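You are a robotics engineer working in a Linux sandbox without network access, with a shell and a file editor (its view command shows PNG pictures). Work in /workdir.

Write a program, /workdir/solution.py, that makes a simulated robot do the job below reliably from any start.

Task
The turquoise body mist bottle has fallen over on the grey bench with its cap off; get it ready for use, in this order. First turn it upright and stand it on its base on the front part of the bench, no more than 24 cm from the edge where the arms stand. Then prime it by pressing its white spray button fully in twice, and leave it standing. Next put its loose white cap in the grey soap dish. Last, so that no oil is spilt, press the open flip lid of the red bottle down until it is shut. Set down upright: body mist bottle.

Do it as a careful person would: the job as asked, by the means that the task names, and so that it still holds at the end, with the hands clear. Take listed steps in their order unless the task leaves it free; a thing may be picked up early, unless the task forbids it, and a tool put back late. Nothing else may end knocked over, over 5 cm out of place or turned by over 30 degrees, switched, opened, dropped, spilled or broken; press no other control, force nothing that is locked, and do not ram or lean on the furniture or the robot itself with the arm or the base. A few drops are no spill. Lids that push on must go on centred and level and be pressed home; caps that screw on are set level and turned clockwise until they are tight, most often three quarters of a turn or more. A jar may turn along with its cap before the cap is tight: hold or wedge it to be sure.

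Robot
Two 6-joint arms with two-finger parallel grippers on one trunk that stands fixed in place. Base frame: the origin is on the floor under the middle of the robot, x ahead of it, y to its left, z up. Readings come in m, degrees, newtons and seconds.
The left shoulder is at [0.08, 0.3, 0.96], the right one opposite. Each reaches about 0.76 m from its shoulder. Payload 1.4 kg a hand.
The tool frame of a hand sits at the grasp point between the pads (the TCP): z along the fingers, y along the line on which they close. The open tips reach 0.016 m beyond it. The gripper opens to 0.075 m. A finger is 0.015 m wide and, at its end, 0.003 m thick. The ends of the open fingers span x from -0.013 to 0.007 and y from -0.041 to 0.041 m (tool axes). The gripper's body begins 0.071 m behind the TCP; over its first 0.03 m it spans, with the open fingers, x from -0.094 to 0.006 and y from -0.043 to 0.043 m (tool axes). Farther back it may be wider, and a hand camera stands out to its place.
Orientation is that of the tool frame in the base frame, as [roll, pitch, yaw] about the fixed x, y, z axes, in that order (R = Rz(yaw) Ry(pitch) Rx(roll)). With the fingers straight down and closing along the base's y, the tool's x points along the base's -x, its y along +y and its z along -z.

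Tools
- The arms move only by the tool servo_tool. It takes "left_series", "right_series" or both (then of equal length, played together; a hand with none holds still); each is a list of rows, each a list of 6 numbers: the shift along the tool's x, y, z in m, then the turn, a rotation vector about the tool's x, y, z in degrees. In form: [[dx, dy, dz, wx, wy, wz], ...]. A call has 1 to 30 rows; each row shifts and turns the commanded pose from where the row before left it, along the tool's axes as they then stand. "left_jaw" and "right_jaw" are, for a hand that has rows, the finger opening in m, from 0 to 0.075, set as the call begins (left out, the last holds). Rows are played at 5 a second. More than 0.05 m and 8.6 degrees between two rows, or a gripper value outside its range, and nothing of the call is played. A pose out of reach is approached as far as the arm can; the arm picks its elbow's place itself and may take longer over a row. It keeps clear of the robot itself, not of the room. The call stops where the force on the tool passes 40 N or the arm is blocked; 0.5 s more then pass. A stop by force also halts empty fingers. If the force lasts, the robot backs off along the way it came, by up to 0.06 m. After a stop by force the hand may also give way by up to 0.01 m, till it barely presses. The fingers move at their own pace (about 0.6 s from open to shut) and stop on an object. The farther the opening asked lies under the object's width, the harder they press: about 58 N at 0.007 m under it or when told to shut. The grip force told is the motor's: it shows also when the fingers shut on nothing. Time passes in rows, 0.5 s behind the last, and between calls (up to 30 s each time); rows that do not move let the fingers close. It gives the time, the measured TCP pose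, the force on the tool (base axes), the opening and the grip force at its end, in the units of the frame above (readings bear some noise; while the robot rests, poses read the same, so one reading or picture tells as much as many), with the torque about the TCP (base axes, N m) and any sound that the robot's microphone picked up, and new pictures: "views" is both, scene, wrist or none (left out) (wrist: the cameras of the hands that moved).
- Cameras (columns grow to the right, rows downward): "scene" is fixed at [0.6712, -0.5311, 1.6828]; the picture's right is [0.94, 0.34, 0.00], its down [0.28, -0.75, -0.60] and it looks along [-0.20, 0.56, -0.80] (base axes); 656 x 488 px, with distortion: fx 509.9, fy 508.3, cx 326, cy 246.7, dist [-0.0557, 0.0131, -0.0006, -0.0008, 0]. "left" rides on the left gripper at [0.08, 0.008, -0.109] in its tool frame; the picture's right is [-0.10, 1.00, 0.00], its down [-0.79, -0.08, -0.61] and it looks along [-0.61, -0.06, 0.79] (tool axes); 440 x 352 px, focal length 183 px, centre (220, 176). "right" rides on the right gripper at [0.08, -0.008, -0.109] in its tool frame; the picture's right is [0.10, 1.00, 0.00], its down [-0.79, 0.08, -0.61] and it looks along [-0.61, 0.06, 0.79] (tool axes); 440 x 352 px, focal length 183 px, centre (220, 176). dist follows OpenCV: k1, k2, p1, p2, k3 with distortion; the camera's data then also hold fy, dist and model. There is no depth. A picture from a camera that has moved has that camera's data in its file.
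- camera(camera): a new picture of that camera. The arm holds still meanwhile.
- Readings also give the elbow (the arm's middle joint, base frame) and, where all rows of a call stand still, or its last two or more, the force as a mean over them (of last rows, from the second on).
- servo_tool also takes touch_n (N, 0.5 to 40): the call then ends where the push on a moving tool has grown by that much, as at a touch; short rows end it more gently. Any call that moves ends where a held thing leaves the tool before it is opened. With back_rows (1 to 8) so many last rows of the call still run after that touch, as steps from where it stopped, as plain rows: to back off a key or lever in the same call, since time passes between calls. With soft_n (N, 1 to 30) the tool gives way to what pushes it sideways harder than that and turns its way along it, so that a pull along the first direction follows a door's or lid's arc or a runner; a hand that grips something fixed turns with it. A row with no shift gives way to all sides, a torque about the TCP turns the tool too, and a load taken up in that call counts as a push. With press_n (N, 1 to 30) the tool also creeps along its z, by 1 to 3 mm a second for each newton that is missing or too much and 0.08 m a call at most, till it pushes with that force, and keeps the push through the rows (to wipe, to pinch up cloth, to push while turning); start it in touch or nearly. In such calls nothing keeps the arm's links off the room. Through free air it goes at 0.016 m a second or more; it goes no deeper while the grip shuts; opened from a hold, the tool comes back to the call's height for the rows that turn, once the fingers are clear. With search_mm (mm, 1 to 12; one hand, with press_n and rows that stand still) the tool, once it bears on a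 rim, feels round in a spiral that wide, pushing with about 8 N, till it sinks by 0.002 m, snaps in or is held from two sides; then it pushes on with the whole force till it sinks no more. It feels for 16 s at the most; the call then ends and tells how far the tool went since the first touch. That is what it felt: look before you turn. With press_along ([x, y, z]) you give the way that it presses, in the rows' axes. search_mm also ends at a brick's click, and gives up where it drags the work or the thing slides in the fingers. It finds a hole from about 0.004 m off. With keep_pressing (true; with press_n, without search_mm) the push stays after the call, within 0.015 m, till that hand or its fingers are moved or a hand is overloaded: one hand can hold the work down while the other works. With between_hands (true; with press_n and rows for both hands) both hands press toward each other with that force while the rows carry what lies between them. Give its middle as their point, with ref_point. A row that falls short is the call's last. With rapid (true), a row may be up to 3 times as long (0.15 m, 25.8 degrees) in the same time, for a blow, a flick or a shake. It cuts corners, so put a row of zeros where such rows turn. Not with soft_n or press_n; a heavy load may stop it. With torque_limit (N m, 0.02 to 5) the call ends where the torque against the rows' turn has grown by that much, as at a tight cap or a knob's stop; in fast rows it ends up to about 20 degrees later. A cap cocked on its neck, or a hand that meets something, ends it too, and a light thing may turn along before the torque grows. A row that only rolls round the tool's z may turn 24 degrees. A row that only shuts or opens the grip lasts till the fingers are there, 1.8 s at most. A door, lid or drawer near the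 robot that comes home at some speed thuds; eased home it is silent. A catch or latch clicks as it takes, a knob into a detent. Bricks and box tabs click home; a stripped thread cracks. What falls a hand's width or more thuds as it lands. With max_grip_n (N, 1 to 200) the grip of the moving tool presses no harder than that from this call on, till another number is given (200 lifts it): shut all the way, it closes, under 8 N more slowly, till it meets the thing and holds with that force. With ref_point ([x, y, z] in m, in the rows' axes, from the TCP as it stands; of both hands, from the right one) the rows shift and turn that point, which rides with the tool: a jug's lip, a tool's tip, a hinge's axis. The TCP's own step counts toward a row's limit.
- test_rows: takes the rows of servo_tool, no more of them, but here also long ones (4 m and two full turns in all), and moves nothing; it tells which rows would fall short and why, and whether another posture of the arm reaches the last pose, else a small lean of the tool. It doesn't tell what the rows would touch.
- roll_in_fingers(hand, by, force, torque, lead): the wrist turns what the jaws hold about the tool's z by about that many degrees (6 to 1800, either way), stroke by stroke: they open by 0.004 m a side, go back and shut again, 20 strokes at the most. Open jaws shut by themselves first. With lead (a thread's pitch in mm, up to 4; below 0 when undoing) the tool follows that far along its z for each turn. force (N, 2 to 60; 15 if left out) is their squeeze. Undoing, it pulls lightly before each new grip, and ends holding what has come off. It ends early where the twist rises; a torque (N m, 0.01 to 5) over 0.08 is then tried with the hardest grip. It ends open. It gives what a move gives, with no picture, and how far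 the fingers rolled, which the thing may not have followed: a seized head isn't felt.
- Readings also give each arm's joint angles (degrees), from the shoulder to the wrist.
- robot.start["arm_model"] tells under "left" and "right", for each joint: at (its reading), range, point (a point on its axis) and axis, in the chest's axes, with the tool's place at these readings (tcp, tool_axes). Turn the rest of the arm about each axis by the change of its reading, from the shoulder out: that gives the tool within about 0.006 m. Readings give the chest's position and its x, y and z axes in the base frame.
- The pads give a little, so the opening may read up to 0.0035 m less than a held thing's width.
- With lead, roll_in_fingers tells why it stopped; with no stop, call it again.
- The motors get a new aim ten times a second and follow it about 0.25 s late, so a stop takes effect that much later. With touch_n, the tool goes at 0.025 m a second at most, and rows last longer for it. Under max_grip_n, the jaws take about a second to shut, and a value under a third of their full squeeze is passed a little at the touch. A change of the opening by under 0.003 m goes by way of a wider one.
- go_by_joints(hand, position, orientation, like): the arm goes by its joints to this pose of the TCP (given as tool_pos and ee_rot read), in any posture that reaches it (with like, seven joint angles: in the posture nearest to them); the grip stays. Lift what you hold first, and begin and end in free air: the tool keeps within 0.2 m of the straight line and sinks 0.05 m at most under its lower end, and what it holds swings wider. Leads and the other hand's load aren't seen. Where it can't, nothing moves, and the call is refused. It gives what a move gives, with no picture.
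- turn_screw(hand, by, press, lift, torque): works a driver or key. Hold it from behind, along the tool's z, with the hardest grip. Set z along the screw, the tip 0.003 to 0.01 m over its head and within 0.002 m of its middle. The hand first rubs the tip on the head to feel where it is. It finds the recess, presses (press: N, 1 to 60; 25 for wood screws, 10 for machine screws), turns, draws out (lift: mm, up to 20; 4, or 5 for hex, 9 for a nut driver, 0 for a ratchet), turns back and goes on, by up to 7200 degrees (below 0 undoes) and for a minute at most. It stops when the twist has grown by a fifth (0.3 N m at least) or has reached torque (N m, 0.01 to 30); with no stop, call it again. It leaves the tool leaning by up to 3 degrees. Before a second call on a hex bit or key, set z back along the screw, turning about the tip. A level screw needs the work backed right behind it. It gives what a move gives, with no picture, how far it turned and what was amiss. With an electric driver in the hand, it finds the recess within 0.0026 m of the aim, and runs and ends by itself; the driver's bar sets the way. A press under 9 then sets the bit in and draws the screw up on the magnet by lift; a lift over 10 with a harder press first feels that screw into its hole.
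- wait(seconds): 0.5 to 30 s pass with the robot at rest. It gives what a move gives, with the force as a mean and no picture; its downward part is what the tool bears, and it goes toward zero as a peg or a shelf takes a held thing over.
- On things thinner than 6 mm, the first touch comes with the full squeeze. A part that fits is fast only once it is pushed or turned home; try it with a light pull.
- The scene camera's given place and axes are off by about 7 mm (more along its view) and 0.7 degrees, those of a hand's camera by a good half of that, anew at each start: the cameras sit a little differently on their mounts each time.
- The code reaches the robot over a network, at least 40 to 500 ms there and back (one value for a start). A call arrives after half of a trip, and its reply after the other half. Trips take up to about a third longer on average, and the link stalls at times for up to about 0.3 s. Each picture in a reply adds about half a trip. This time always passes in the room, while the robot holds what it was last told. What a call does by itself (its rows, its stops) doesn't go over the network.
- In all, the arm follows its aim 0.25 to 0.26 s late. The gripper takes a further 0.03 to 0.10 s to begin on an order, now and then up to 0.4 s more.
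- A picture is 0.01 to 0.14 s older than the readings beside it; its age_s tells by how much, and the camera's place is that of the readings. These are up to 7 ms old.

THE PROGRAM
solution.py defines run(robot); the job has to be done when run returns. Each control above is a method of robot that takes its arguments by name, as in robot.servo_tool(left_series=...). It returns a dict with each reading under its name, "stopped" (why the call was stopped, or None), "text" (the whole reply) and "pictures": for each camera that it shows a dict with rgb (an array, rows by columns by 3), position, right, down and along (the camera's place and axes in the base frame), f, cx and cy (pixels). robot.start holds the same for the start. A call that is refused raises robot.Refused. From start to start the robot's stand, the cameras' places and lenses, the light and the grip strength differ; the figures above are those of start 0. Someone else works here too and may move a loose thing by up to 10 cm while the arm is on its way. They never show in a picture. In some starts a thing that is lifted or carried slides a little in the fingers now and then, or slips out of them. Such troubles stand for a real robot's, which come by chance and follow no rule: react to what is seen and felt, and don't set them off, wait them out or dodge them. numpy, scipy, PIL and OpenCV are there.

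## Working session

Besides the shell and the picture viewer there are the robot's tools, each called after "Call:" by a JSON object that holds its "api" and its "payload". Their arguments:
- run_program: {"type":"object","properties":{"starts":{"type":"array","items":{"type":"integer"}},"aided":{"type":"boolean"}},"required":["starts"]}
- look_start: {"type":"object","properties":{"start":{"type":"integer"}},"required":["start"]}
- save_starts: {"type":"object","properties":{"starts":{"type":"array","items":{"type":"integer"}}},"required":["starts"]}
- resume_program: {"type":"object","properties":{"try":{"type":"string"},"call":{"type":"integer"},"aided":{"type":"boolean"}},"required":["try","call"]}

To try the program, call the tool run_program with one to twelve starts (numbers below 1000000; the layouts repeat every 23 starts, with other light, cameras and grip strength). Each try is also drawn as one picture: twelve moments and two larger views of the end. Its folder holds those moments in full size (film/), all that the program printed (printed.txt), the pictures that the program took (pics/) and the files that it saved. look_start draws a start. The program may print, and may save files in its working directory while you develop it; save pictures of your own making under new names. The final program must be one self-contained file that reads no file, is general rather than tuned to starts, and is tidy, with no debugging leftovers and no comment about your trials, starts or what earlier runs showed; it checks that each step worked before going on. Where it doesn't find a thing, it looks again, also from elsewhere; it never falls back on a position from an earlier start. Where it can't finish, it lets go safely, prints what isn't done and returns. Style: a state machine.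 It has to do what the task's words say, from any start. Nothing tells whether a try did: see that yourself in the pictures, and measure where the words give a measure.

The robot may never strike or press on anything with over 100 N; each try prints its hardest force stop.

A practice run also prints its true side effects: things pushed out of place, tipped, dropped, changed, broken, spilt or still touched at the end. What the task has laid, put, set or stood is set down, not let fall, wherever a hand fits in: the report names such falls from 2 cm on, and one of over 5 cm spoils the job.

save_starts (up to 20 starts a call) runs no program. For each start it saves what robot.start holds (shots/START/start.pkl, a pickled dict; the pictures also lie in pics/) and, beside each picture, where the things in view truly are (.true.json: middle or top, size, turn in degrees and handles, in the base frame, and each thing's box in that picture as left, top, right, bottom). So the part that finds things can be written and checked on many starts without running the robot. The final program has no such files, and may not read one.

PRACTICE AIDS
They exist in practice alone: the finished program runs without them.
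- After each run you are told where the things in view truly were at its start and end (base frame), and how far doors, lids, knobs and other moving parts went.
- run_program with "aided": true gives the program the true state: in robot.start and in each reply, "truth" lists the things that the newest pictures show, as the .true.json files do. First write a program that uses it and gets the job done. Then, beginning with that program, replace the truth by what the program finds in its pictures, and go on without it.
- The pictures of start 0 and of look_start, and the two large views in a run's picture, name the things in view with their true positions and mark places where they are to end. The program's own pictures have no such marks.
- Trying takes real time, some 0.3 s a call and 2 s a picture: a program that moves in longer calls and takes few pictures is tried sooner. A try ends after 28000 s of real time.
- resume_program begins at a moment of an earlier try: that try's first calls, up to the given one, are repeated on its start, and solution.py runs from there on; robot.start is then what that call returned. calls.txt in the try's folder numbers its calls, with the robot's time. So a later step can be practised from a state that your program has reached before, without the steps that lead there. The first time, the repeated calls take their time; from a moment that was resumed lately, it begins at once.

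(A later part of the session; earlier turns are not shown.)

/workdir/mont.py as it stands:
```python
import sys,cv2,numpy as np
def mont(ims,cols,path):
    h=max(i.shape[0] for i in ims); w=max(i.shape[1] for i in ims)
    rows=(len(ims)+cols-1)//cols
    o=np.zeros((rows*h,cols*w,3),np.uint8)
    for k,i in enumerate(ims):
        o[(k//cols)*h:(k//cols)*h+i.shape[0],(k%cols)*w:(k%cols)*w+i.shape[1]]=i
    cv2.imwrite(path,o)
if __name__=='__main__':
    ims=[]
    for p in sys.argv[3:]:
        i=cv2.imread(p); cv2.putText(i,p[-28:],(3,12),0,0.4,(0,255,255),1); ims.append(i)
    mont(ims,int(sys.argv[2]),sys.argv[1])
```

View /workdir/tmp/a.png

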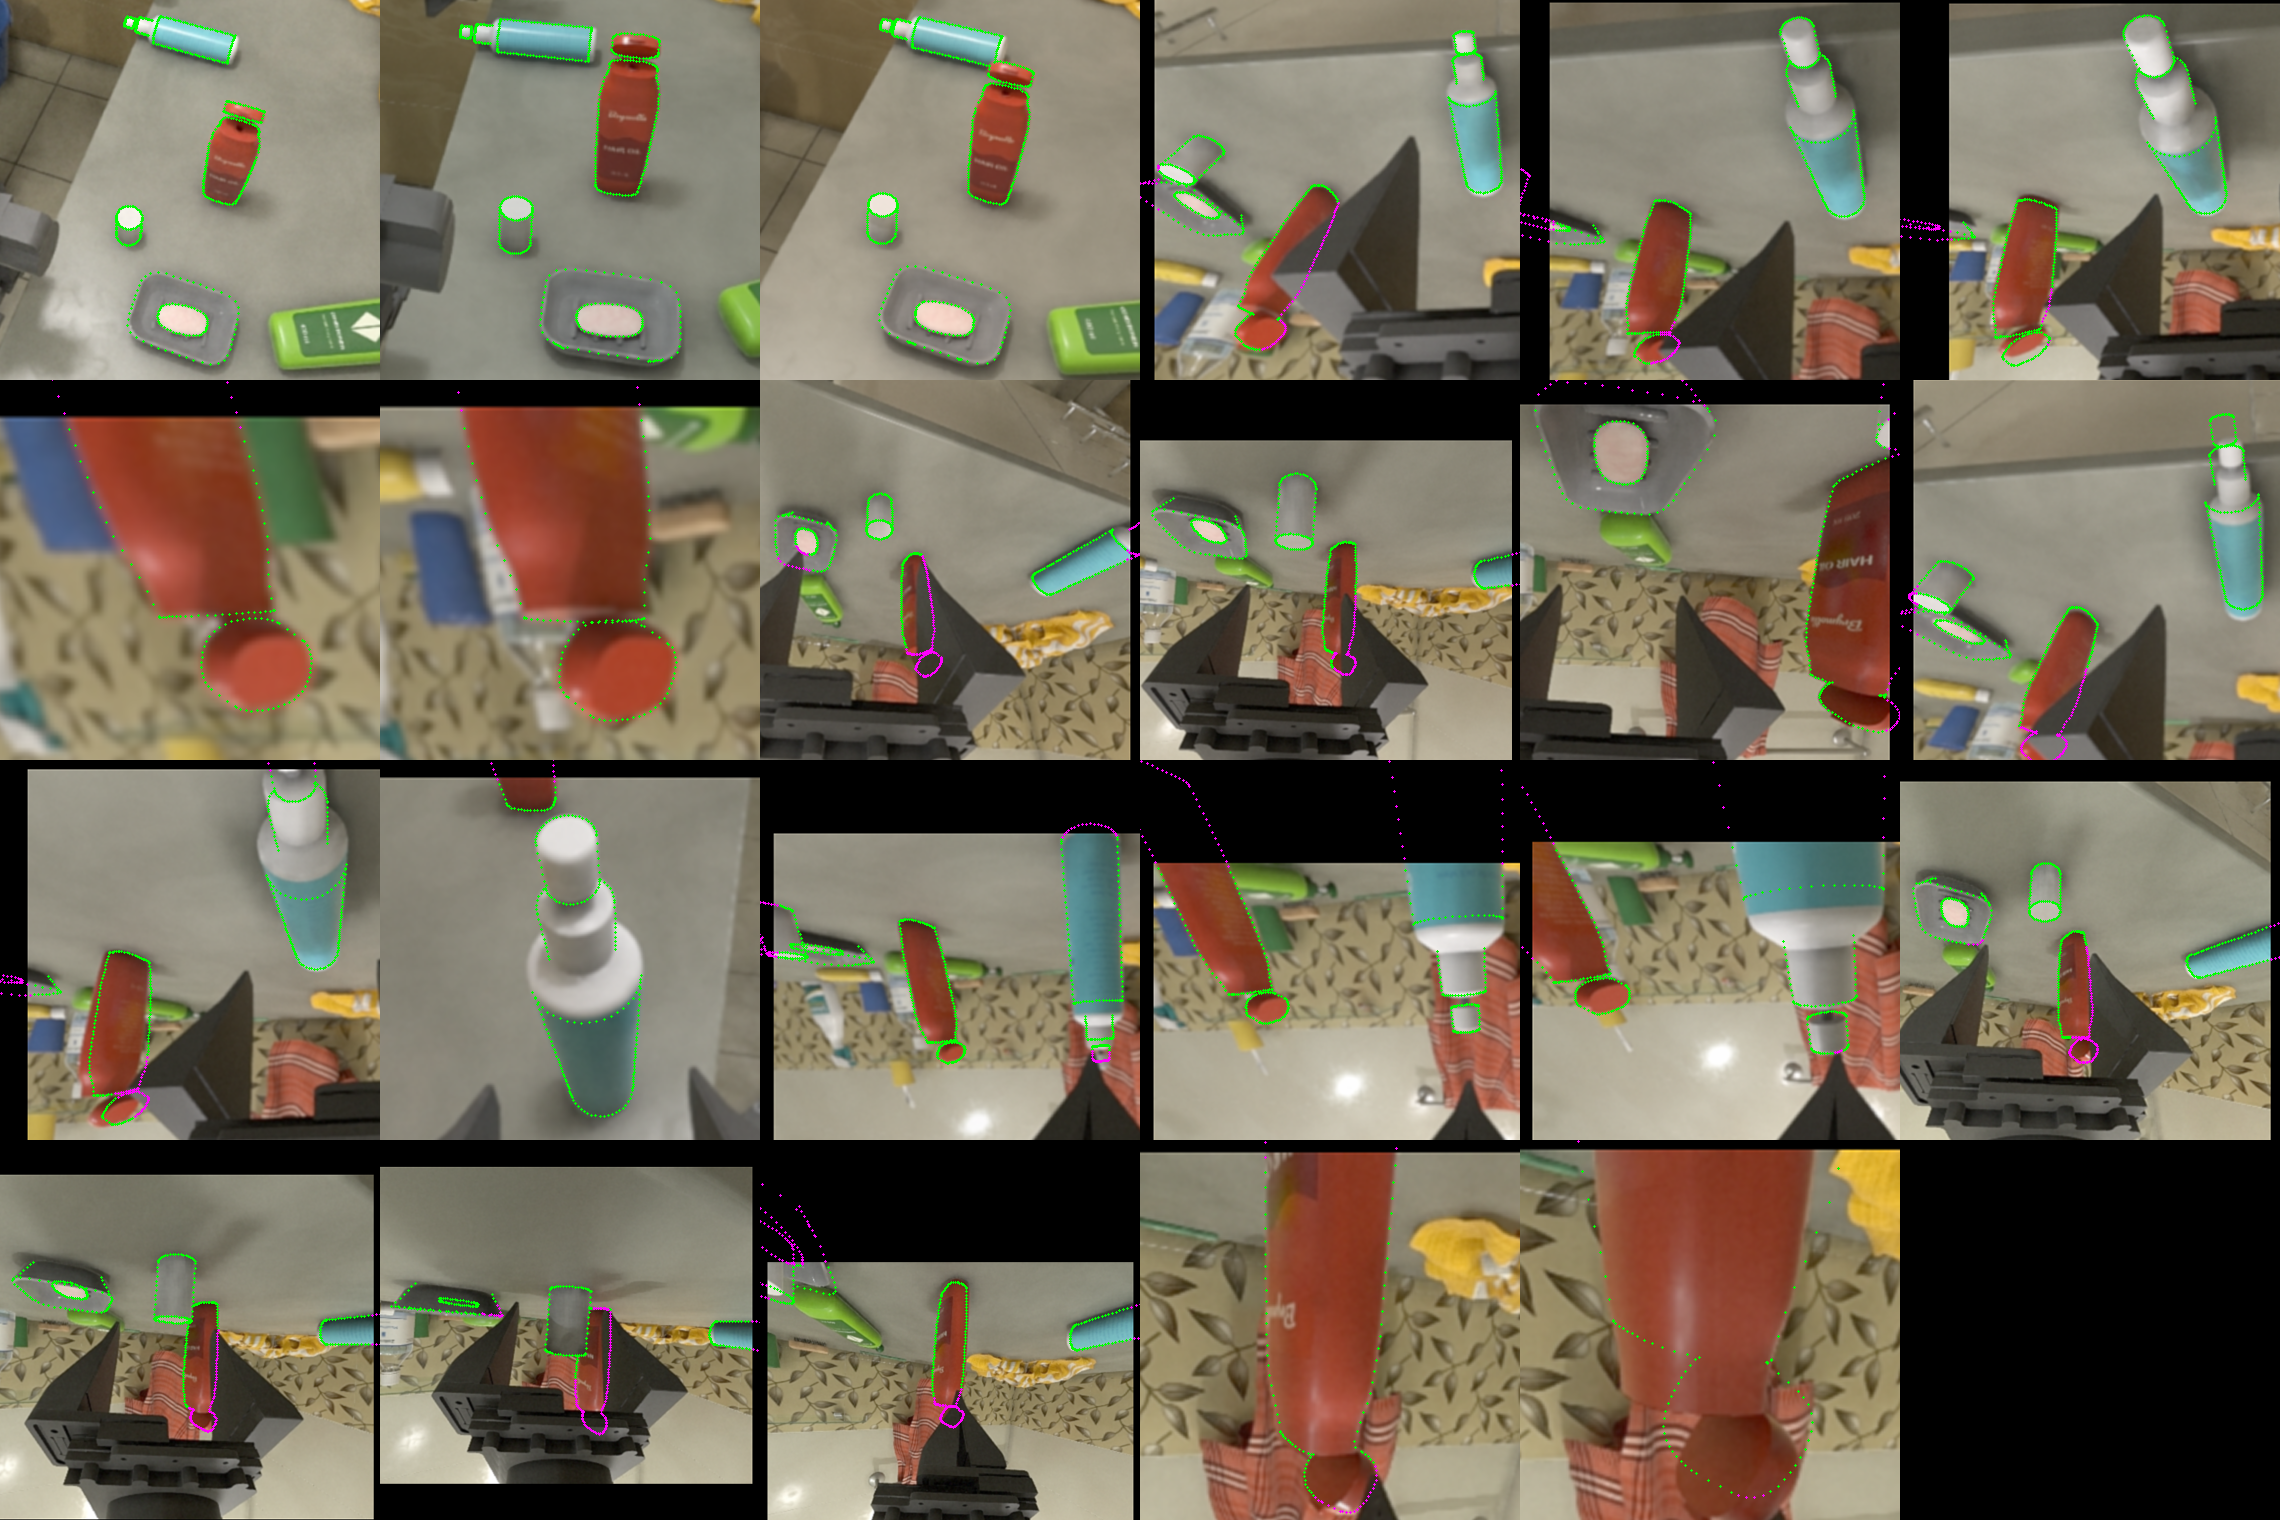

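```bash
cd /workdir; ls; ls dev; wc -l dev/*.py; cat dev/p0_head.py dev/p1_geo.py
```

```text
crops.py
dev
mont.py
pics
pr.sh
runs
shots
solution.py
start0
tmp
a1.py
a2.py
a3.py
a4.py
c1.py
c2.py
dv.py
e1.py
e2.py
e3.py
e4.py
e5.py
exp_base.py
k1.py
k2.py
kin.py
model.py
p0_head.py
p1_geo.py
p2_view.py
shape.json
   15 dev/a1.py
   22 dev/a2.py
   17 dev/a3.py
   20 dev/a4.py
   12 dev/c1.py
   71 dev/c2.py
   24 dev/dv.py
   27 dev/e1.py
   33 dev/e2.py
   19 dev/e3.py
   39 dev/e4.py
   14 dev/e5.py
   66 dev/exp_base.py
   17 dev/k1.py
   28 dev/k2.py
   45 dev/kin.py
    1 dev/model.py
   16 dev/p0_head.py
   80 dev/p1_geo.py
  270 dev/p2_view.py
  836 total
"""Stand the body mist bottle up, prime it, put its cap in the soap dish and shut the oil's lid.

The scene camera finds the things roughly. Each hand then places them against its own fingers by
fitting their outlines in its camera's picture. The arms are soft, so moves are planned in joint
space with the joints' friction allowed for, and pushes are made by leading the joints.
Lengths are in metres and angles in degrees, except for joint angles, which are in radians.
"""
from collections import namedtuple
from itertools import product

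import cv2
import numpy as np
from scipy.spatial.transform import Rotation

BENCH_Z = 0.85
UP = np.array([0.0, 0.0, 1.0])


# ---------------------------------------------------------------- geometry

class Pose(namedtuple("Pose", "p R")):
    """A place and a rotation matrix."""

    def at(self, points):
        """Points of this frame, seen from outside."""
        return np.asarray(points, float) @ self.R.T + self.p

    def local(self, points):
        """Outside points, seen from this frame."""
        return (np.asarray(points, float) - self.p) @ self.R

    def __matmul__(self, other):
        return Pose(self.at(other.p), self.R @ other.R)

    def inverse(self):
        return Pose(-self.p @ self.R, self.R.T)

    def shifted(self, by):
        return Pose(self.p + by, self.R)


ORIGIN = Pose(np.zeros(3), np.eye(3))


def norm(v):
    return float(np.linalg.norm(v))


def unit(v):
    v = np.asarray(v, float)
    return v / np.maximum(np.linalg.norm(v, axis=-1, keepdims=True), 1e-12)


def rot(vector):
    return Rotation.from_rotvec(vector).as_matrix()


def rotvec(R):
    return Rotation.from_matrix(R).as_rotvec()


def turn_between(a, b):
    """The least rotation that takes direction a to direction b."""
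    axis = np.cross(a, b)
    return rot(unit(axis) * np.arctan2(norm(axis), np.dot(a, b)))


def angle_between(a, b):
    return float(np.degrees(np.arctan2(norm(np.cross(a, b)), np.dot(a, b))))


def azimuth_of(v):
    return float(np.degrees(np.arctan2(v[1], v[0])))


def heading(azimuth):
    return np.array([np.cos(np.radians(azimuth)), np.sin(np.radians(azimuth)), 0.0])


def axes(azimuth, tilt=0.0, roll=0.0):
    """Axes whose z leans from straight up toward the azimuth, rolled about that z."""
    return Rotation.from_euler("ZYZ", [azimuth, tilt, roll], degrees=True).as_matrix()


def tool_axes(azimuth, tilt, roll=0.0):
    """Axes of a hand whose fingers lean from straight down toward the azimuth."""
    return axes(azimuth, 180.0 - tilt, roll)


def grid(*ranges):
    return np.array(list(product(*ranges)), float)


def span(half, step):
    count = int(round(half / step))
    return np.arange(-count, count + 1) * step
```

```bash
cd /workdir; cat dev/p2_view.py; cat dev/dv.py
```

```text
# ---------------------------------------------------------------- pictures

class View:
    """A picture with its camera. A hand's camera also knows where its own gripper hides things."""

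    def __init__(self, picture, frame=None, hidden=()):
        rgb = np.asarray(picture["rgb"], np.float32)
        self.rgb = cv2.GaussianBlur(rgb, (0, 0), 0.7)
        self.height, self.width = rgb.shape[:2]
        self.frame = frame or camera_frame(picture)
        self.focal = np.array([picture["f"], picture.get("fy", picture["f"])], float)
        self.centre = np.array([picture["cx"], picture["cy"]], float) - 0.5
        self.dist = np.array(picture.get("dist", np.zeros(5)), float)
        self.free = np.zeros((self.height, self.width), np.uint8)
        self.free[3:-3, 3:-3] = 1
        for corners in hidden:
            hull = cv2.convexHull(self.project(corners).round().astype(np.int32))
            cv2.fillConvexPoly(self.free, hull, 0)
            cv2.polylines(self.free, [hull], True, 0, 5)

    def project(self, points):
        local = self.frame.local(points)
        xy = np.clip(local[..., :2] / np.maximum(local[..., 2:], 1e-3), -3.0, 3.0)
        x, y = xy[..., 0], xy[..., 1]
        k1, k2, p1, p2, k3 = self.dist
        r2 = x * x + y * y
        gain = 1 + r2 * (k1 + r2 * (k2 + r2 * k3))
        bent = np.stack([x * gain + 2 * p1 * x * y + p2 * (r2 + 2 * x * x),
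                         y * gain + 2 * p2 * x * y + p1 * (r2 + 2 * y * y)], -1)
        return bent * self.focal + self.centre

    def on_level(self, pixels, z):
        """Where the rays through these pixels meet the level z."""
        (fx, fy), (cx, cy) = self.focal, self.centre
        matrix = np.array([[fx, 0, cx], [0, fy, cy], [0, 0, 1]])
        xy = cv2.undistortPoints(np.reshape(pixels, (-1, 1, 2)).astype(float), matrix, self.dist)
        rays = np.c_[xy.reshape(-1, 2), np.ones(len(xy))] @ self.frame.R.T
        return self.frame.p + rays * (z - self.frame.p[2]) / np.minimum(rays[:, 2:], -1e-3)

    def colours(self, pixels):
        """Colours at an array of pixel positions."""
        flat = np.reshape(pixels, (-1, 2)).astype(np.float32)
        rows = np.resize(flat, (len(flat) // 4096 + 1, min(len(flat), 4096), 2))
        found = cv2.remap(self.rgb, rows, None, cv2.INTER_LINEAR, borderMode=cv2.BORDER_REPLICATE)
        return found.reshape(-1, 3)[:len(flat)].reshape(np.shape(pixels)[:-1] + (3,))

    def sees(self, pixels):
        column = np.clip(np.round(pixels[..., 0]), 0, self.width - 1).astype(int)
        row = np.clip(np.round(pixels[..., 1]), 0, self.height - 1).astype(int)
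        return self.free[row, column] > 0

    def blobs(self, test, least):
        """Pixel lists of the patches whose colour passes the test, the largest first."""
        mask = (test(self.rgb) & (self.free > 0)).astype(np.uint8)
        mask = cv2.morphologyEx(mask, cv2.MORPH_CLOSE, np.ones((3, 3), np.uint8))
        count, labels, stats, _ = cv2.connectedComponentsWithStats(mask)
        order = sorted(range(1, count), key=lambda k: -stats[k, cv2.CC_STAT_AREA])
        return [np.argwhere(labels == k)[:, ::-1] for k in order
                if stats[k, cv2.CC_STAT_AREA] >= least]


def camera_frame(picture):
    R = np.array([picture["right"], picture["down"], picture["along"]], float).T
    return Pose(np.array(picture["position"], float), Rotation.from_matrix(R).as_matrix())


def channels(rgb):
    return np.moveaxis(rgb, -1, 0)


def is_teal(rgb):
    r, g, b = channels(rgb)
    return (np.minimum(g, b) > 1.3 * r + 8) & (b < 1.5 * g) & (g < 1.35 * b)


def is_red(rgb):
    r, g, b = channels(rgb)
    return r > 2.0 * np.maximum(g, b) + 10


def is_pink(rgb):
    r, g, b = channels(rgb)
    return (r > 1.1 * g + 4) & (r < 1.6 * g) & (b > 0.72 * g) & (r > 90)


def edge_strength(kind, inner, outer):
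    """How clearly the step from the inner to the outer colour is an edge of this kind."""
    r, g, b = channels(inner - outer)
    if kind == "teal":
        return np.maximum((g + b) / 2 - r, 0) / 8
    if kind == "red":
        return np.maximum(r - g, 0) / 12
    if kind == "pink":
        return np.maximum(r - g, 0) / 5
    level = (inner + outer).mean(-1) / 2 + 20
    if kind == "dark":
        return np.maximum(-(r + g + b) / 3, 0) / (0.1 * level)
    if kind == "light":
        return np.maximum(b, 0) / (0.08 * level)
    return np.sqrt((r * r + g * g + b * b) / 3) / (0.08 * level)


# ---------------------------------------------------------------- outlines

Outline = namedtuple("Outline", "points normals kinds")


class Loft:
    """A convex solid along z, given by rings of (height, half width[, half depth]).

    kind names the edge that its outline makes. ends tells how each end looks: "same" as the
    wall, "other" (a change of colour), "hidden" (no edge there), or a kind of edge of its own.
    """

    def __init__(self, rings, kind, ends=("same", "same"), power=2.0, pose=ORIGIN, step=0.004):
        rings = np.array([(ring[0], ring[1], ring[-1]) for ring in rings])
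        z = np.linspace(rings[0, 0], rings[-1, 0], max(2, round(np.ptp(rings[:, 0]) / step) + 1))
        width, depth = (np.interp(z, rings[:, 0], rings[:, k]) for k in (1, 2))
        angle = np.linspace(0, 2 * np.pi, 48, endpoint=False)
        c, s = np.cos(angle), np.sin(angle)
        radius = (np.abs(c) ** power + np.abs(s) ** power) ** (-1 / power)
        mesh = np.stack([np.outer(width, c * radius), np.outer(depth, s * radius),
                         np.outer(z, np.ones(48))], -1)
        self.mesh = pose.at(mesh)
        self.round = unit(np.roll(self.mesh, -1, 1) - np.roll(self.mesh, 1, 1))
        self.along = unit(np.gradient(self.mesh, axis=0))
        self.normal = unit(np.cross(self.round, self.along))
        self.axis, self.kind, self.ends = pose.R[:, 2], kind, ends
        self.middle = self.mesh.mean((0, 1))

    def edges(self, eye):
        """Groups of (points, tangents, outward directions, kind) on the outline from the eye."""
        facing = np.sum(self.normal * (eye - self.mesh), -1)
        ring, k = np.nonzero((facing > 0) != (np.roll(facing, -1, 1) > 0))
        after = (k + 1) % facing.shape[1]
        share = (facing[ring, k] / (facing[ring, k] - facing[ring, after]))[:, None]
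        points, normals = (a[ring, k] * (1 - share) + a[ring, after] * share
                           for a in (self.mesh, self.normal))
        groups = [(points, np.cross(normals, eye - points), normals, self.kind)]
        for end, sign, look in zip((0, -1), (-1, 1), self.ends):
            if look == "hidden":
                continue
            points, tangents, front = self.mesh[end], self.round[end], facing[end] > 0
            radial = unit(points - points.mean(0))
            lengthwise = sign * self.along[end]
            open_to_eye = sign * self.axis @ (eye - points.mean(0)) > 0
            if not open_to_eye or look == "other":
                groups.append((points[front], tangents[front], lengthwise[front], self.kind))
            elif look == "same":
                groups.append((points[~front], tangents[~front], radial[~front], self.kind))
            else:
                groups.append((points, tangents, radial, look))
        return groups

    def covers(self, view, pose, pixels):
        hull = cv2.convexHull(view.project(pose.at(self.mesh.reshape(-1, 3))).astype(np.float32))
        return np.array([cv2.pointPolygonTest(hull, (float(u), float(v)), True) > 1.0
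                         for u, v in pixels], bool)


def picture_normals(view, points, tangents, outward):
    pixels = view.project(points)
    along = unit(view.project(points + 1e-4 * unit(tangents)) - pixels)
    normals = along[:, ::-1] * [1, -1]
    out = view.project(points + 1e-4 * outward) - pixels
    return normals * np.where(np.sum(normals * out, 1) < 0, -1, 1)[:, None]


def outline(view, parts, pose):
    """The visible outline of a thing: its points in its own frame and their picture normals."""
    eye = pose.local(view.frame.p)
    points, normals, kinds = [], [], []
    for part in parts:
        groups = part.edges(eye)
        own, tangents, outward = (np.concatenate([g[k] for g in groups]) for k in range(3))
        keep = np.ones(len(own), bool)
        for other in parts:
            nearer = norm(other.middle - eye) < norm(part.middle - eye)
            if other is not part and other.kind != "pink" and part.kind != "pink" and (
                    nearer or part.kind == "red"):
                keep &= ~other.covers(view, pose, view.project(pose.at(own)))
        points.append(own[keep])
        normals.append(picture_normals(view, pose.at(own), tangents @ pose.R.T,
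                                       outward @ pose.R.T)[keep])
        kinds.append(np.concatenate([np.full(len(g[0]), g[3], "U5") for g in groups])[keep])
    return Outline(*map(np.concatenate, (points, normals, kinds)))


def response(view, line, pixels, width=1.0):
    """Edge strengths at pixels shaped (any, outline points, 2); zero where nothing is seen."""
    inner = view.colours(pixels - width * line.normals)
    outer = view.colours(pixels + width * line.normals)
    strength = np.zeros(pixels.shape[:-1])
    for kind in set(line.kinds):
        own = line.kinds == kind
        strength[:, own] = edge_strength(kind, inner[:, own], outer[:, own])
    return strength * view.sees(pixels)


def clarity(strength):
    return strength ** 2 / (1 + strength ** 2)


def best_shifts(view, parts, pose, shifts, count=1, width=2.0, apart=0.01):
    """Of the shifted poses, those whose outline lies best on edges, with their scores."""
    line = outline(view, parts, pose)
    line = Outline(*(a[::max(1, len(line.points) // 70)] for a in line))
    if not len(line.points):
        return []
    scores = np.concatenate([
        clarity(response(view, line, view.project(pose.at(line.points) + some[:, None]), width)
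                / width).mean(1)
        for some in np.array_split(shifts, len(shifts) // 2000 + 1)])
    found = []
    for _ in range(count):
        k = int(np.argmax(scores))
        found.append((scores[k], pose.shifted(shifts[k])))
        scores[np.linalg.norm(shifts - shifts[k], axis=1) < apart] = 0
    return found


def match_edges(view, line, pixels, reach):
    """For each outline point the offset along its normal to the best edge, and that edge's weight."""
    offsets = span(reach, 0.5)
    strength = response(view, line, pixels + offsets[:, None, None] * line.normals)
    before, here, after = strength[:-2], strength[1:-1], strength[2:]
    peaks = np.where((here >= before) & (here > after), here, 0)
    k = np.argmax(np.sqrt(peaks) * np.exp(-(offsets[1:-1, None] / reach) ** 2), 0)
    before, here, after, peak = (a[k, np.arange(len(k))] for a in (before, here, after, peaks))
    fraction = 0.5 * (after - before) / np.maximum(2 * here - before - after, 1e-6)
    return offsets[1:-1][k] + 0.5 * np.clip(fraction, -1, 1), clarity(peak)


Fit = namedtuple("Fit", "pose support seen")


def fit(view, parts, pose, leeway, pivot=(0, 0, 0), frame=np.eye(3), reaches=(6, 5, 4, 3, 2.5, 2.5)):
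    """Refine a pose on the picture's edges.

    leeway is how far it may be expected to shift along, and turn about, the frame's axes; it
    turns about the pivot. support is the share of its visible outline that lies on edges, and
    seen is the number of visible outline points.
    """
    scale = np.r_[leeway[:3], np.radians(leeway[3:])]
    centre = pose.at(pivot)

    def moved(x):
        turn = rot(frame @ (scale * x)[3:])
        return Pose(centre + frame @ (scale * x)[:3] + turn @ (pose.p - centre), turn @ pose.R)

    x = np.zeros(6)
    for reach in reaches:
        line = outline(view, parts, moved(x))
        if len(line.points) < 8:
            return Fit(pose, 0.0, 0)
        pixels = view.project(moved(x).at(line.points))
        offsets, weights = match_edges(view, line, pixels, reach)
        slopes = np.stack([np.sum((view.project(moved(x + 0.01 * e).at(line.points)) - pixels)
                                  * line.normals, 1) / 0.01 for e in np.eye(6)], 1)
        step = np.zeros(6)
        for _ in range(5):
            misses = offsets - slopes @ step
            weighted = slopes.T * weights / (1 + (4 * misses / reach) ** 2) ** 2
            step = np.linalg.solve(weighted @ slopes + np.eye(6), weighted @ offsets - x)
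        x = x + step
    seen = view.sees(pixels)
    agree = weights * np.exp(-0.5 * (offsets - slopes @ step) ** 2)
    return Fit(moved(x), float(agree[seen].sum() / max(seen.sum(), 1)), int(seen.sum()))
import pickle,json,glob,sys,os
sys.path.append('/workdir')
from mont import mont
for f in sorted(glob.glob('/workdir/dev/p[0-9]_*.py')): exec(compile(open(f).read(),f,'exec'))
np.set_printoptions(precision=4,suppress=True,linewidth=170)
def shot(s):
    T={}
    for c in ['scene','left','right']:
        for t in json.load(open(f'/workdir/shots/{s}/pics/000_{c}.true.json'))['things']: T.setdefault(t['name'],t)
    return pickle.load(open(f'/workdir/shots/{s}/start.pkl','rb')),T
def draw(view,items,size=300,margin=12,gamma=.7):
    L=[(outline(view,parts,pose),pose) for parts,pose in items]
    px=np.concatenate([view.project(p.at(l.points)) for l,p in L]); ok=view.sees(px)
    q=px[ok] if ok.any() else px
    c=(q.min(0)+q.max(0))/2; h=np.ptp(q,axis=0).max()/2+margin; k=size/2/h
    M=np.array([[k,0,size/2-k*c[0]],[0,k,size/2-k*c[1]]])
    im=cv2.warpAffine((255*(view.rgb[...,::-1]/255)**gamma).astype(np.uint8),M,(size,size),flags=cv2.INTER_CUBIC)
    for u,o in zip(px,ok): cv2.circle(im,tuple(int(a) for a in np.round((u-c)*k+size/2)),1,(0,255,0) if o else (255,0,255),-1)
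    return im
def true_pose(T,n):
    t=T[n]; c=np.array(t['centre'])
    if n=='body mist bottle':
        R=axes(180,90) if t['tilt']>45 else np.eye(3); return Pose(c-R[:,2]*.081,R)
    return Pose(np.r_[c[:2],t['foot_top_z'][0]],axes(t['yaw']))
```

```bash
cd /workdir; cat dev/c2.py; cat dev/shape.json; cat dev/kin.py; cat dev/exp_base.py; cat pr.sh mont.py
```

```text
from dv import *
from scipy.spatial import cKDTree
P=dict(l0=.006,l1=.124,lr=.0225,s1=.128,c0=.140,cr=.0115,c1=.162,b0=.167,br=.0078,b1=.181,
 ra0=.024,rb0=.014,ra1=.028,rb1=.016,ra2=.031,rb2=.017,ra3=.031,rb3=.017,ra4=.029,rb4=.0165,ra5=.0245,rb5=.0155,ra6=.023,rb6=.015,rp=.025,
 la=.023,lb=.0155,lt=.012,lp=.023,cap=.0162,caph=.049,da=.0625,db=.045,dp=.05,da0=.05,db0=.033,sa=.031,sb=.017,sp=.025,sz=.014)
FIX=['lr','b1','caph']
if os.path.exists('shape.json'): P.update(json.load(open('shape.json')))
def build(P,T):
    g=lambda n:true_pose(T,n); parts=[]
    m=g('body mist bottle')
    parts+=[Loft([(P['l0'],P['lr']),(P['l1'],P['lr'])],'teal',('other','other'),pose=m),
      Loft([(P['c0'],P['cr']),(P['c1'],P['cr'])],'any',('hidden','same'),pose=m,step=.002),
      Loft([(P['b0'],P['br']),(P['b1'],P['br'])],'any',pose=m,step=.002)]
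    r=g('hair oil bottle')
    parts+=[Loft([(z,P['ra%d'%i],P['rb%d'%i]) for i,z in enumerate([0.001,.04,.09,.12,.138,.153,.163])],'red',power=P['rp']*100,pose=r)]
    hinge=r@Pose(np.array([0,.016,.164]),rot([-np.radians(60),0,0]))@Pose(np.array([0,-.016,0]),np.eye(3))
    parts+=[Loft([(0,P['la'],P['lb']),(P['lt'],P['la'],P['lb'])],'red',power=P['lp']*100,pose=hinge)]
    parts+=[Loft([(0,P['cap']),(P['caph'],P['cap'])],'any',('same','light'),pose=g('spray cap'))]
    parts+=[Loft([(0.002,P['da0'],P['db0']),(.024,P['da'],P['db'])],'any',('hidden','any'),power=P['dp']*100,pose=g('soap dish'))]
    s=g('soap sliver'); s=Pose(np.r_[s.p[:2],.85],s.R)
    parts+=[Loft([(P['sz']-.001,P['sa'],P['sb']),(P['sz']+.001,P['sa'],P['sb'])],'pink',power=P['sp']*100,pose=s)]
    return parts
def grip_hidden(tool,gap):
    H=[]
    for s in(-1,1):
        H.append(tool.at([(x,s*(gap/2+y),z) for x,y,z in[(.007,0,.018),(-.013,0,.018),(.007,.004,.018),(.007,.036,-.06),(.007,0,-.07),(-.09,0,-.07),(-.09,.03,-.07)]]))
    H.append(tool.at(grid((.008,-.09),(-.055,.055),(-.062,-.14))))
    return H
D=[]
for s in range(0,40,2):
    st,T=shot(s); D.append([View(st['pictures']['scene']),T,ORIGIN,(.007,)*3+(.7,)*3,f's{s}',None])
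for run,s,sel in(('003_start0',0,range(99)),('004_start0',0,[0,1,8,9,10,11]),('007_start1',1,[0,1,2,10,11,12])):
    T0=shot(s)[1]; k=-1
    for tag,side,p,R,r in pickle.load(open(f'../runs/{run}/log.pkl','rb')):
        if side in r.get('pictures',{}):
            k+=1
            if k not in sel: continue
            T=dict(T0);T.update({t['name']:t for t in r['truth']})
            tool=Pose(np.array(r[side+'_tool_pos']),Rotation.from_euler('xyz',r[side+'_ee_rot'],degrees=True).as_matrix())
            D.append([View(r['pictures'][side],hidden=grip_hidden(tool,r[side+'_finger_gap'])),T,ORIGIN,(.01,)*3+(4,)*3,f'{run[:3]} {side} {k}',tool])
for d in D:
    v,T,pose,lee,n,tool=d; parts=build(P,T); piv=v.frame.p if tool is None else tool.p
    C=[]
    for w in (grid([0],[0],[0]) if tool is None else grid([-3,0,3],[-3,0,3],[0])):
        Rw=rot(np.radians(w)@v.frame.R.T)
        C+=best_shifts(v,parts,Pose(piv-Rw@piv,Rw),grid(span(.024,.003),span(.024,.003),[0] if tool is None else [-.008,0,.008])@v.frame.R.T,width=2.5)
    d[2]=max(C,key=lambda c:c[0])[1]
keys=[k for k in P if k not in FIX]; P0=dict(P)
for it in range(4):
    H=np.eye(len(keys))/.01**2; gv=np.array([(P0[k]-P[k]) for k in keys])/.01**2; cache={}
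    for d in D:
        v,T,pose,lee,n,tool=d; parts=build(P,T); piv=v.frame.p if tool is None else tool.p
        f=fit(v,parts,pose,lee,pivot=piv,reaches=(6,5,4,3) if it==0 else (3,2.5)); d[2]=pose=f.pose
        l=outline(v,parts,pose); px=v.project(pose.at(l.points)); o,w=match_edges(v,l,px,3); w=w/(1+(o/1.)**2)**2
        Jp=np.stack([np.sum((v.project(pose.at(l.points+1e-4*e))-px)*l.normals,1)/1e-4 for e in np.eye(3)]+[np.sum((v.project(pose.at(l.points+1e-4*np.cross(e,l.points-piv)))-px)*l.normals,1)/1e-4 for e in np.eye(3)],1)
        Js=[]; eye=pose.local(v.frame.p)
        base=[np.concatenate([g[0] for g in p.edges(eye)]) for p in parts]; allb=np.concatenate(base); idx=cKDTree(allb).query(l.points)[1]
        for k in keys:
            Q=dict(P);Q[k]+=2e-5; key=(json.dumps(T['body mist bottle']['centre']+T['spray cap']['centre']),k)
            if key not in cache: cache[key]=build(Q,T)
            new=[np.concatenate([g[0] for g in p.edges(eye)]) for p in cache[key]]
            new=np.concatenate([a if a.shape==b.shape and np.abs(a-b).max()<3e-4 else b for a,b in zip(new,base)])
            Js.append(np.sum((v.project(pose.at(new[idx]))-px)*l.normals,1)/2e-5)
        Js=np.array(Js).T; A=(Jp.T*w)@Jp+np.diag(1/np.r_[lee[:3],np.radians(lee[3:])]**2); B=(Js.T*w)@Jp
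        H+=(Js.T*w)@Js-B@np.linalg.solve(A,B.T); gv+=(Js.T*w)@o-B@np.linalg.solve(A,(Jp.T*w)@o)
        if it==3 and tool is not None:
            inv=pose.inverse(); print(n,'sup %.2f'%f.support,'tcp err mm',np.round((inv.at(tool.p)-tool.p)*1000,1),'rot',np.round(np.degrees(rotvec(inv.R)),1),'tool-axes rot',np.round(np.degrees(rotvec(inv.R))@tool.R,1))
    dx=np.linalg.solve(H,gv)
    for k,x in zip(keys,dx):P[k]+=x
print({k:round(float(x),4) for k,x in P.items()}); json.dump(P,open('shape.json','w'))
mont([draw(d[0],[(build(P,d[1]),d[2])],size=380) for d in D[:3]+D[20:]],6,'../tmp/a.png')
{"l0": 0.007223242582368709, "l1": 0.1280081056374916, "lr": 0.0225, "s1": 0.128, "c0": 0.14011189590111348, "cr": 0.01249223346018491, "c1": 0.1604839463324623, "b0": 0.1683546229036163, "br": 0.008122764553620676, "b1": 0.181, "ra0": 0.023388008725324334, "rb0": 0.013697341816458078, "ra1": 0.02719171809614171, "rb1": 0.017186854484402634, "ra2": 0.02888566319497514, "rb2": 0.017872203832909515, "ra3": 0.030080678419909728, "rb3": 0.01793722470493779, "ra4": 0.028431341744054497, "rb4": 0.01729165371089328, "ra5": 0.023862759731352986, "rb5": 0.014332196281250287, "ra6": 0.02344564877913658, "rb6": 0.012487517893398888, "rp": 0.03103794522925197, "la": 0.022859866742949594, "lb": 0.014978386058753622, "lt": 0.011558582619869048, "lp": 0.02558132965163821, "cap": 0.01624702135702063, "caph": 0.049, "da": 0.06220970423834867, "db": 0.04519447560177249, "dp": 0.0478836896892557, "da0": 0.0492656297950284, "db0": 0.033071458786034805, "sa": 0.030097609542732474, "sb": 0.01723616685630441, "sp": 0.02570438876221568, "sz": 0.01299329611821668}import numpy as np
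from scipy.spatial.transform import Rotation
from scipy.optimize import least_squares

def rot(v):
    return Rotation.from_rotvec(v).as_matrix()
def rotvec(R):
    return Rotation.from_matrix(R).as_rotvec()
def unit(v):
    v=np.asarray(v,float); return v/np.linalg.norm(v)
UP=np.array([0,0,1.])
def tool_axes(azimuth, tilt, roll=0.0):
    """Fingers tilted from straight down toward the azimuth, then rolled about themselves (degrees)."""
    return Rotation.from_euler('ZYZ',[azimuth,180-tilt,roll],degrees=True).as_matrix()

class Kin:
    USED=[0,1,3,4,5,6]
    def __init__(self,start,side):
        m=start['arm_model'][side]
        C=np.array(start['chest axes'],float).T; c=np.array(start['chest position'])
        u=self.USED
        self.at=np.radians(m['at'])[u]
        self.axis=np.array([unit(C@m['axis'][i]) for i in u])
        self.point=np.array(m['point'])[u]@C.T+c
        self.lo,self.hi=np.radians(m['range'])[u].T
        self.tcp=C@m['tcp']+c
        self.R=Rotation.from_matrix(C@np.array(m['tool_axes']).T).as_matrix()
    def fk(self,q):
        R=np.eye(3); t=np.zeros(3); A=[];P=[]
        for a,p,T in zip(self.axis,self.point,rot(self.axis*(q-self.at)[:,None])):
            A.append(R@a);P.append(R@p+t)
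            t=t+R@(p-T@p); R=R@T
        pos=R@self.tcp+t; A=np.array(A); P=np.array(P)
        J=np.vstack([np.cross(A,pos-P).T,A.T])
        return pos,R@self.R,J,P
    def ik(self,p,R,q):
        q=np.array(q,float)
        for _ in range(60):
            pos,Rq,J,_p=self.fk(q)
            e=np.r_[p-pos,0.2*rotvec(R@Rq.T)]
            if np.linalg.norm(e)<2e-5: break
            J[3:]*=0.2
            d=J.T@np.linalg.solve(J@J.T+1e-4*np.eye(6),e)
            q=np.clip(q+d*min(1,0.4/np.abs(d).max()),self.lo,self.hi)
        return q,np.linalg.norm(e)
import pickle, time
np.set_printoptions(precision=4,suppress=True,linewidth=160)
LOG=[]
class A:
    def __init__(s,robot,side):
        s.robot=robot;s.side=side;s.K=Kin(MODEL,side)
        s.r=robot.start; s.p,s.R=s.meas()
    def meas(s):
        return np.array(s.r[s.side+'_tool_pos']),Rotation.from_euler('xyz',s.r[s.side+'_ee_rot'],degrees=True).as_matrix()
    def rows(s,p,R,step=0.03,ang=6,n=None):
        w=rotvec(s.R.T@R); n=n or max(1,int(np.ceil(max(np.linalg.norm(p-s.p)/step,np.degrees(np.linalg.norm(w))/ang))))
        out=[];Rc=s.R
        for i in range(n):
            out.append([float(x) for x in np.r_[Rc.T@(p-s.p)/n,np.degrees(w)/n]]); Rc=Rc@rot(w/n)
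        return out
    def go(s,p,R=None,tag='',jaw=None,step=0.03,ang=6,still=0,n=None,**kw):
        p=np.array(p,float); R=s.R if R is None else R
        rows=s.rows(p,R,step,ang,n)+[[0.]*6]*still
        if jaw is not None: kw[s.side+'_jaw']=jaw
        while rows:
            k=dict(kw)
            if len(rows)>30: k.pop('views',None)
            s.r=s.robot.servo_tool(**{s.side+'_series':rows[:30]},**k); rows=rows[30:]
        s.p,s.R=p,R
        s.report(tag)
        if s.r['stopped']: s.p,s.R=s.meas()
        return s.r
    def report(s,tag):
        mp,mR=s.meas()
        print(tag,'t=%.1f'%s.r['t'],'pos',mp,'dp(mm)',np.round((mp-s.p)*1000,1),'dR',np.round(np.degrees(rotvec(mR@s.R.T)),1),'F',s.r[s.side+'_contact_force'],'gap',s.r[s.side+'_finger_gap'],s.r[s.side+'_grip_force'],s.r.get('heard',''),s.r['stopped'] or '')
        LOG.append((tag,s.side,s.p,s.R,dict(s.r)))
def save():
    pickle.dump(LOG,open('log.pkl','wb'))
def truth(r):
    T=r['truth']
    if isinstance(T,dict):
        if 'things' in T: T=T['things']
        else: T=[t for v in T.values() for t in (v['things'] if isinstance(v,dict) else v)]
    return {t['name']:t for t in T}
def qnow(s): return np.radians(s.r[s.side+'_joint angles'])[Kin.USED]
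def jgo(s,p,R,q_seed=None,tag='',**kw):
    q0,_=s.K.ik(s.p,s.R,qnow(s)); q1,e=s.K.ik(np.array(p),R,q0 if q_seed is None else q_seed)
    assert e<1e-3,e
    n=int(np.ceil(max(np.degrees(np.abs(q1-q0)).max()/4,np.linalg.norm(p-s.p)/.025,1)))
    rows=[];pc,Rc=s.p,s.R
    for i in range(1,n+1):
        pi,Ri,_,_=s.K.fk(q0+(q1-q0)*i/n)
        if i==n: pi,Ri=np.array(p),R
        rows.append([float(x) for x in np.r_[Rc.T@(pi-pc),np.degrees(rotvec(Rc.T@Ri))]]); pc,Rc=pi,Ri
    while rows:
        k=dict(kw)
        if len(rows)>30:k.pop('views',None)
        s.r=s.robot.servo_tool(**{s.side+'_series':rows[:30]},**k); rows=rows[30:]
    s.p,s.R=pc,Rc; s.report(tag)
def settle(s,p,R,tag='',n=2,**kw):
    for i in range(n):
        mp,mR=s.meas()
        s.go(s.p+np.array(p)-mp,R@mR.T@s.R,tag=tag+' settle',still=1,**(kw if i==n-1 else {}))
def show(r,*names):
    T=truth(r)
    for n in names:
        t=T.get(n,{}); print('     ',n,{k:t[k] for k in ('centre','tilt','yaw','now','foot_top_z') if k in t})

KP=np.array([80,80,80,10,10,10.])
def brief(r):
    T=truth(r); b=T['body mist bottle']; print('      bottle',b['centre'],b['tilt'],'btn',T.get('body mist spray button',{}).get('now'))
sed -e 's/gap [0-9. ]*//' $1/printed.txt | awk '/^      /{printf "%s",$0;next}{printf "\n%s",$0}' | tr -s ' ' | cut -c1-220
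import sys,cv2,numpy as np
def mont(ims,cols,path):
    h=max(i.shape[0] for i in ims); w=max(i.shape[1] for i in ims)
    rows=(len(ims)+cols-1)//cols
    o=np.zeros((rows*h,cols*w,3),np.uint8)
    for k,i in enumerate(ims):
        o[(k//cols)*h:(k//cols)*h+i.shape[0],(k%cols)*w:(k%cols)*w+i.shape[1]]=i
    cv2.imwrite(path,o)
if __name__=='__main__':
    ims=[]
    for p in sys.argv[3:]:
        i=cv2.imread(p); cv2.putText(i,p[-28:],(3,12),0,0.4,(0,255,255),1); ims.append(i)
    mont(ims,int(sys.argv[2]),sys.argv[1])
```

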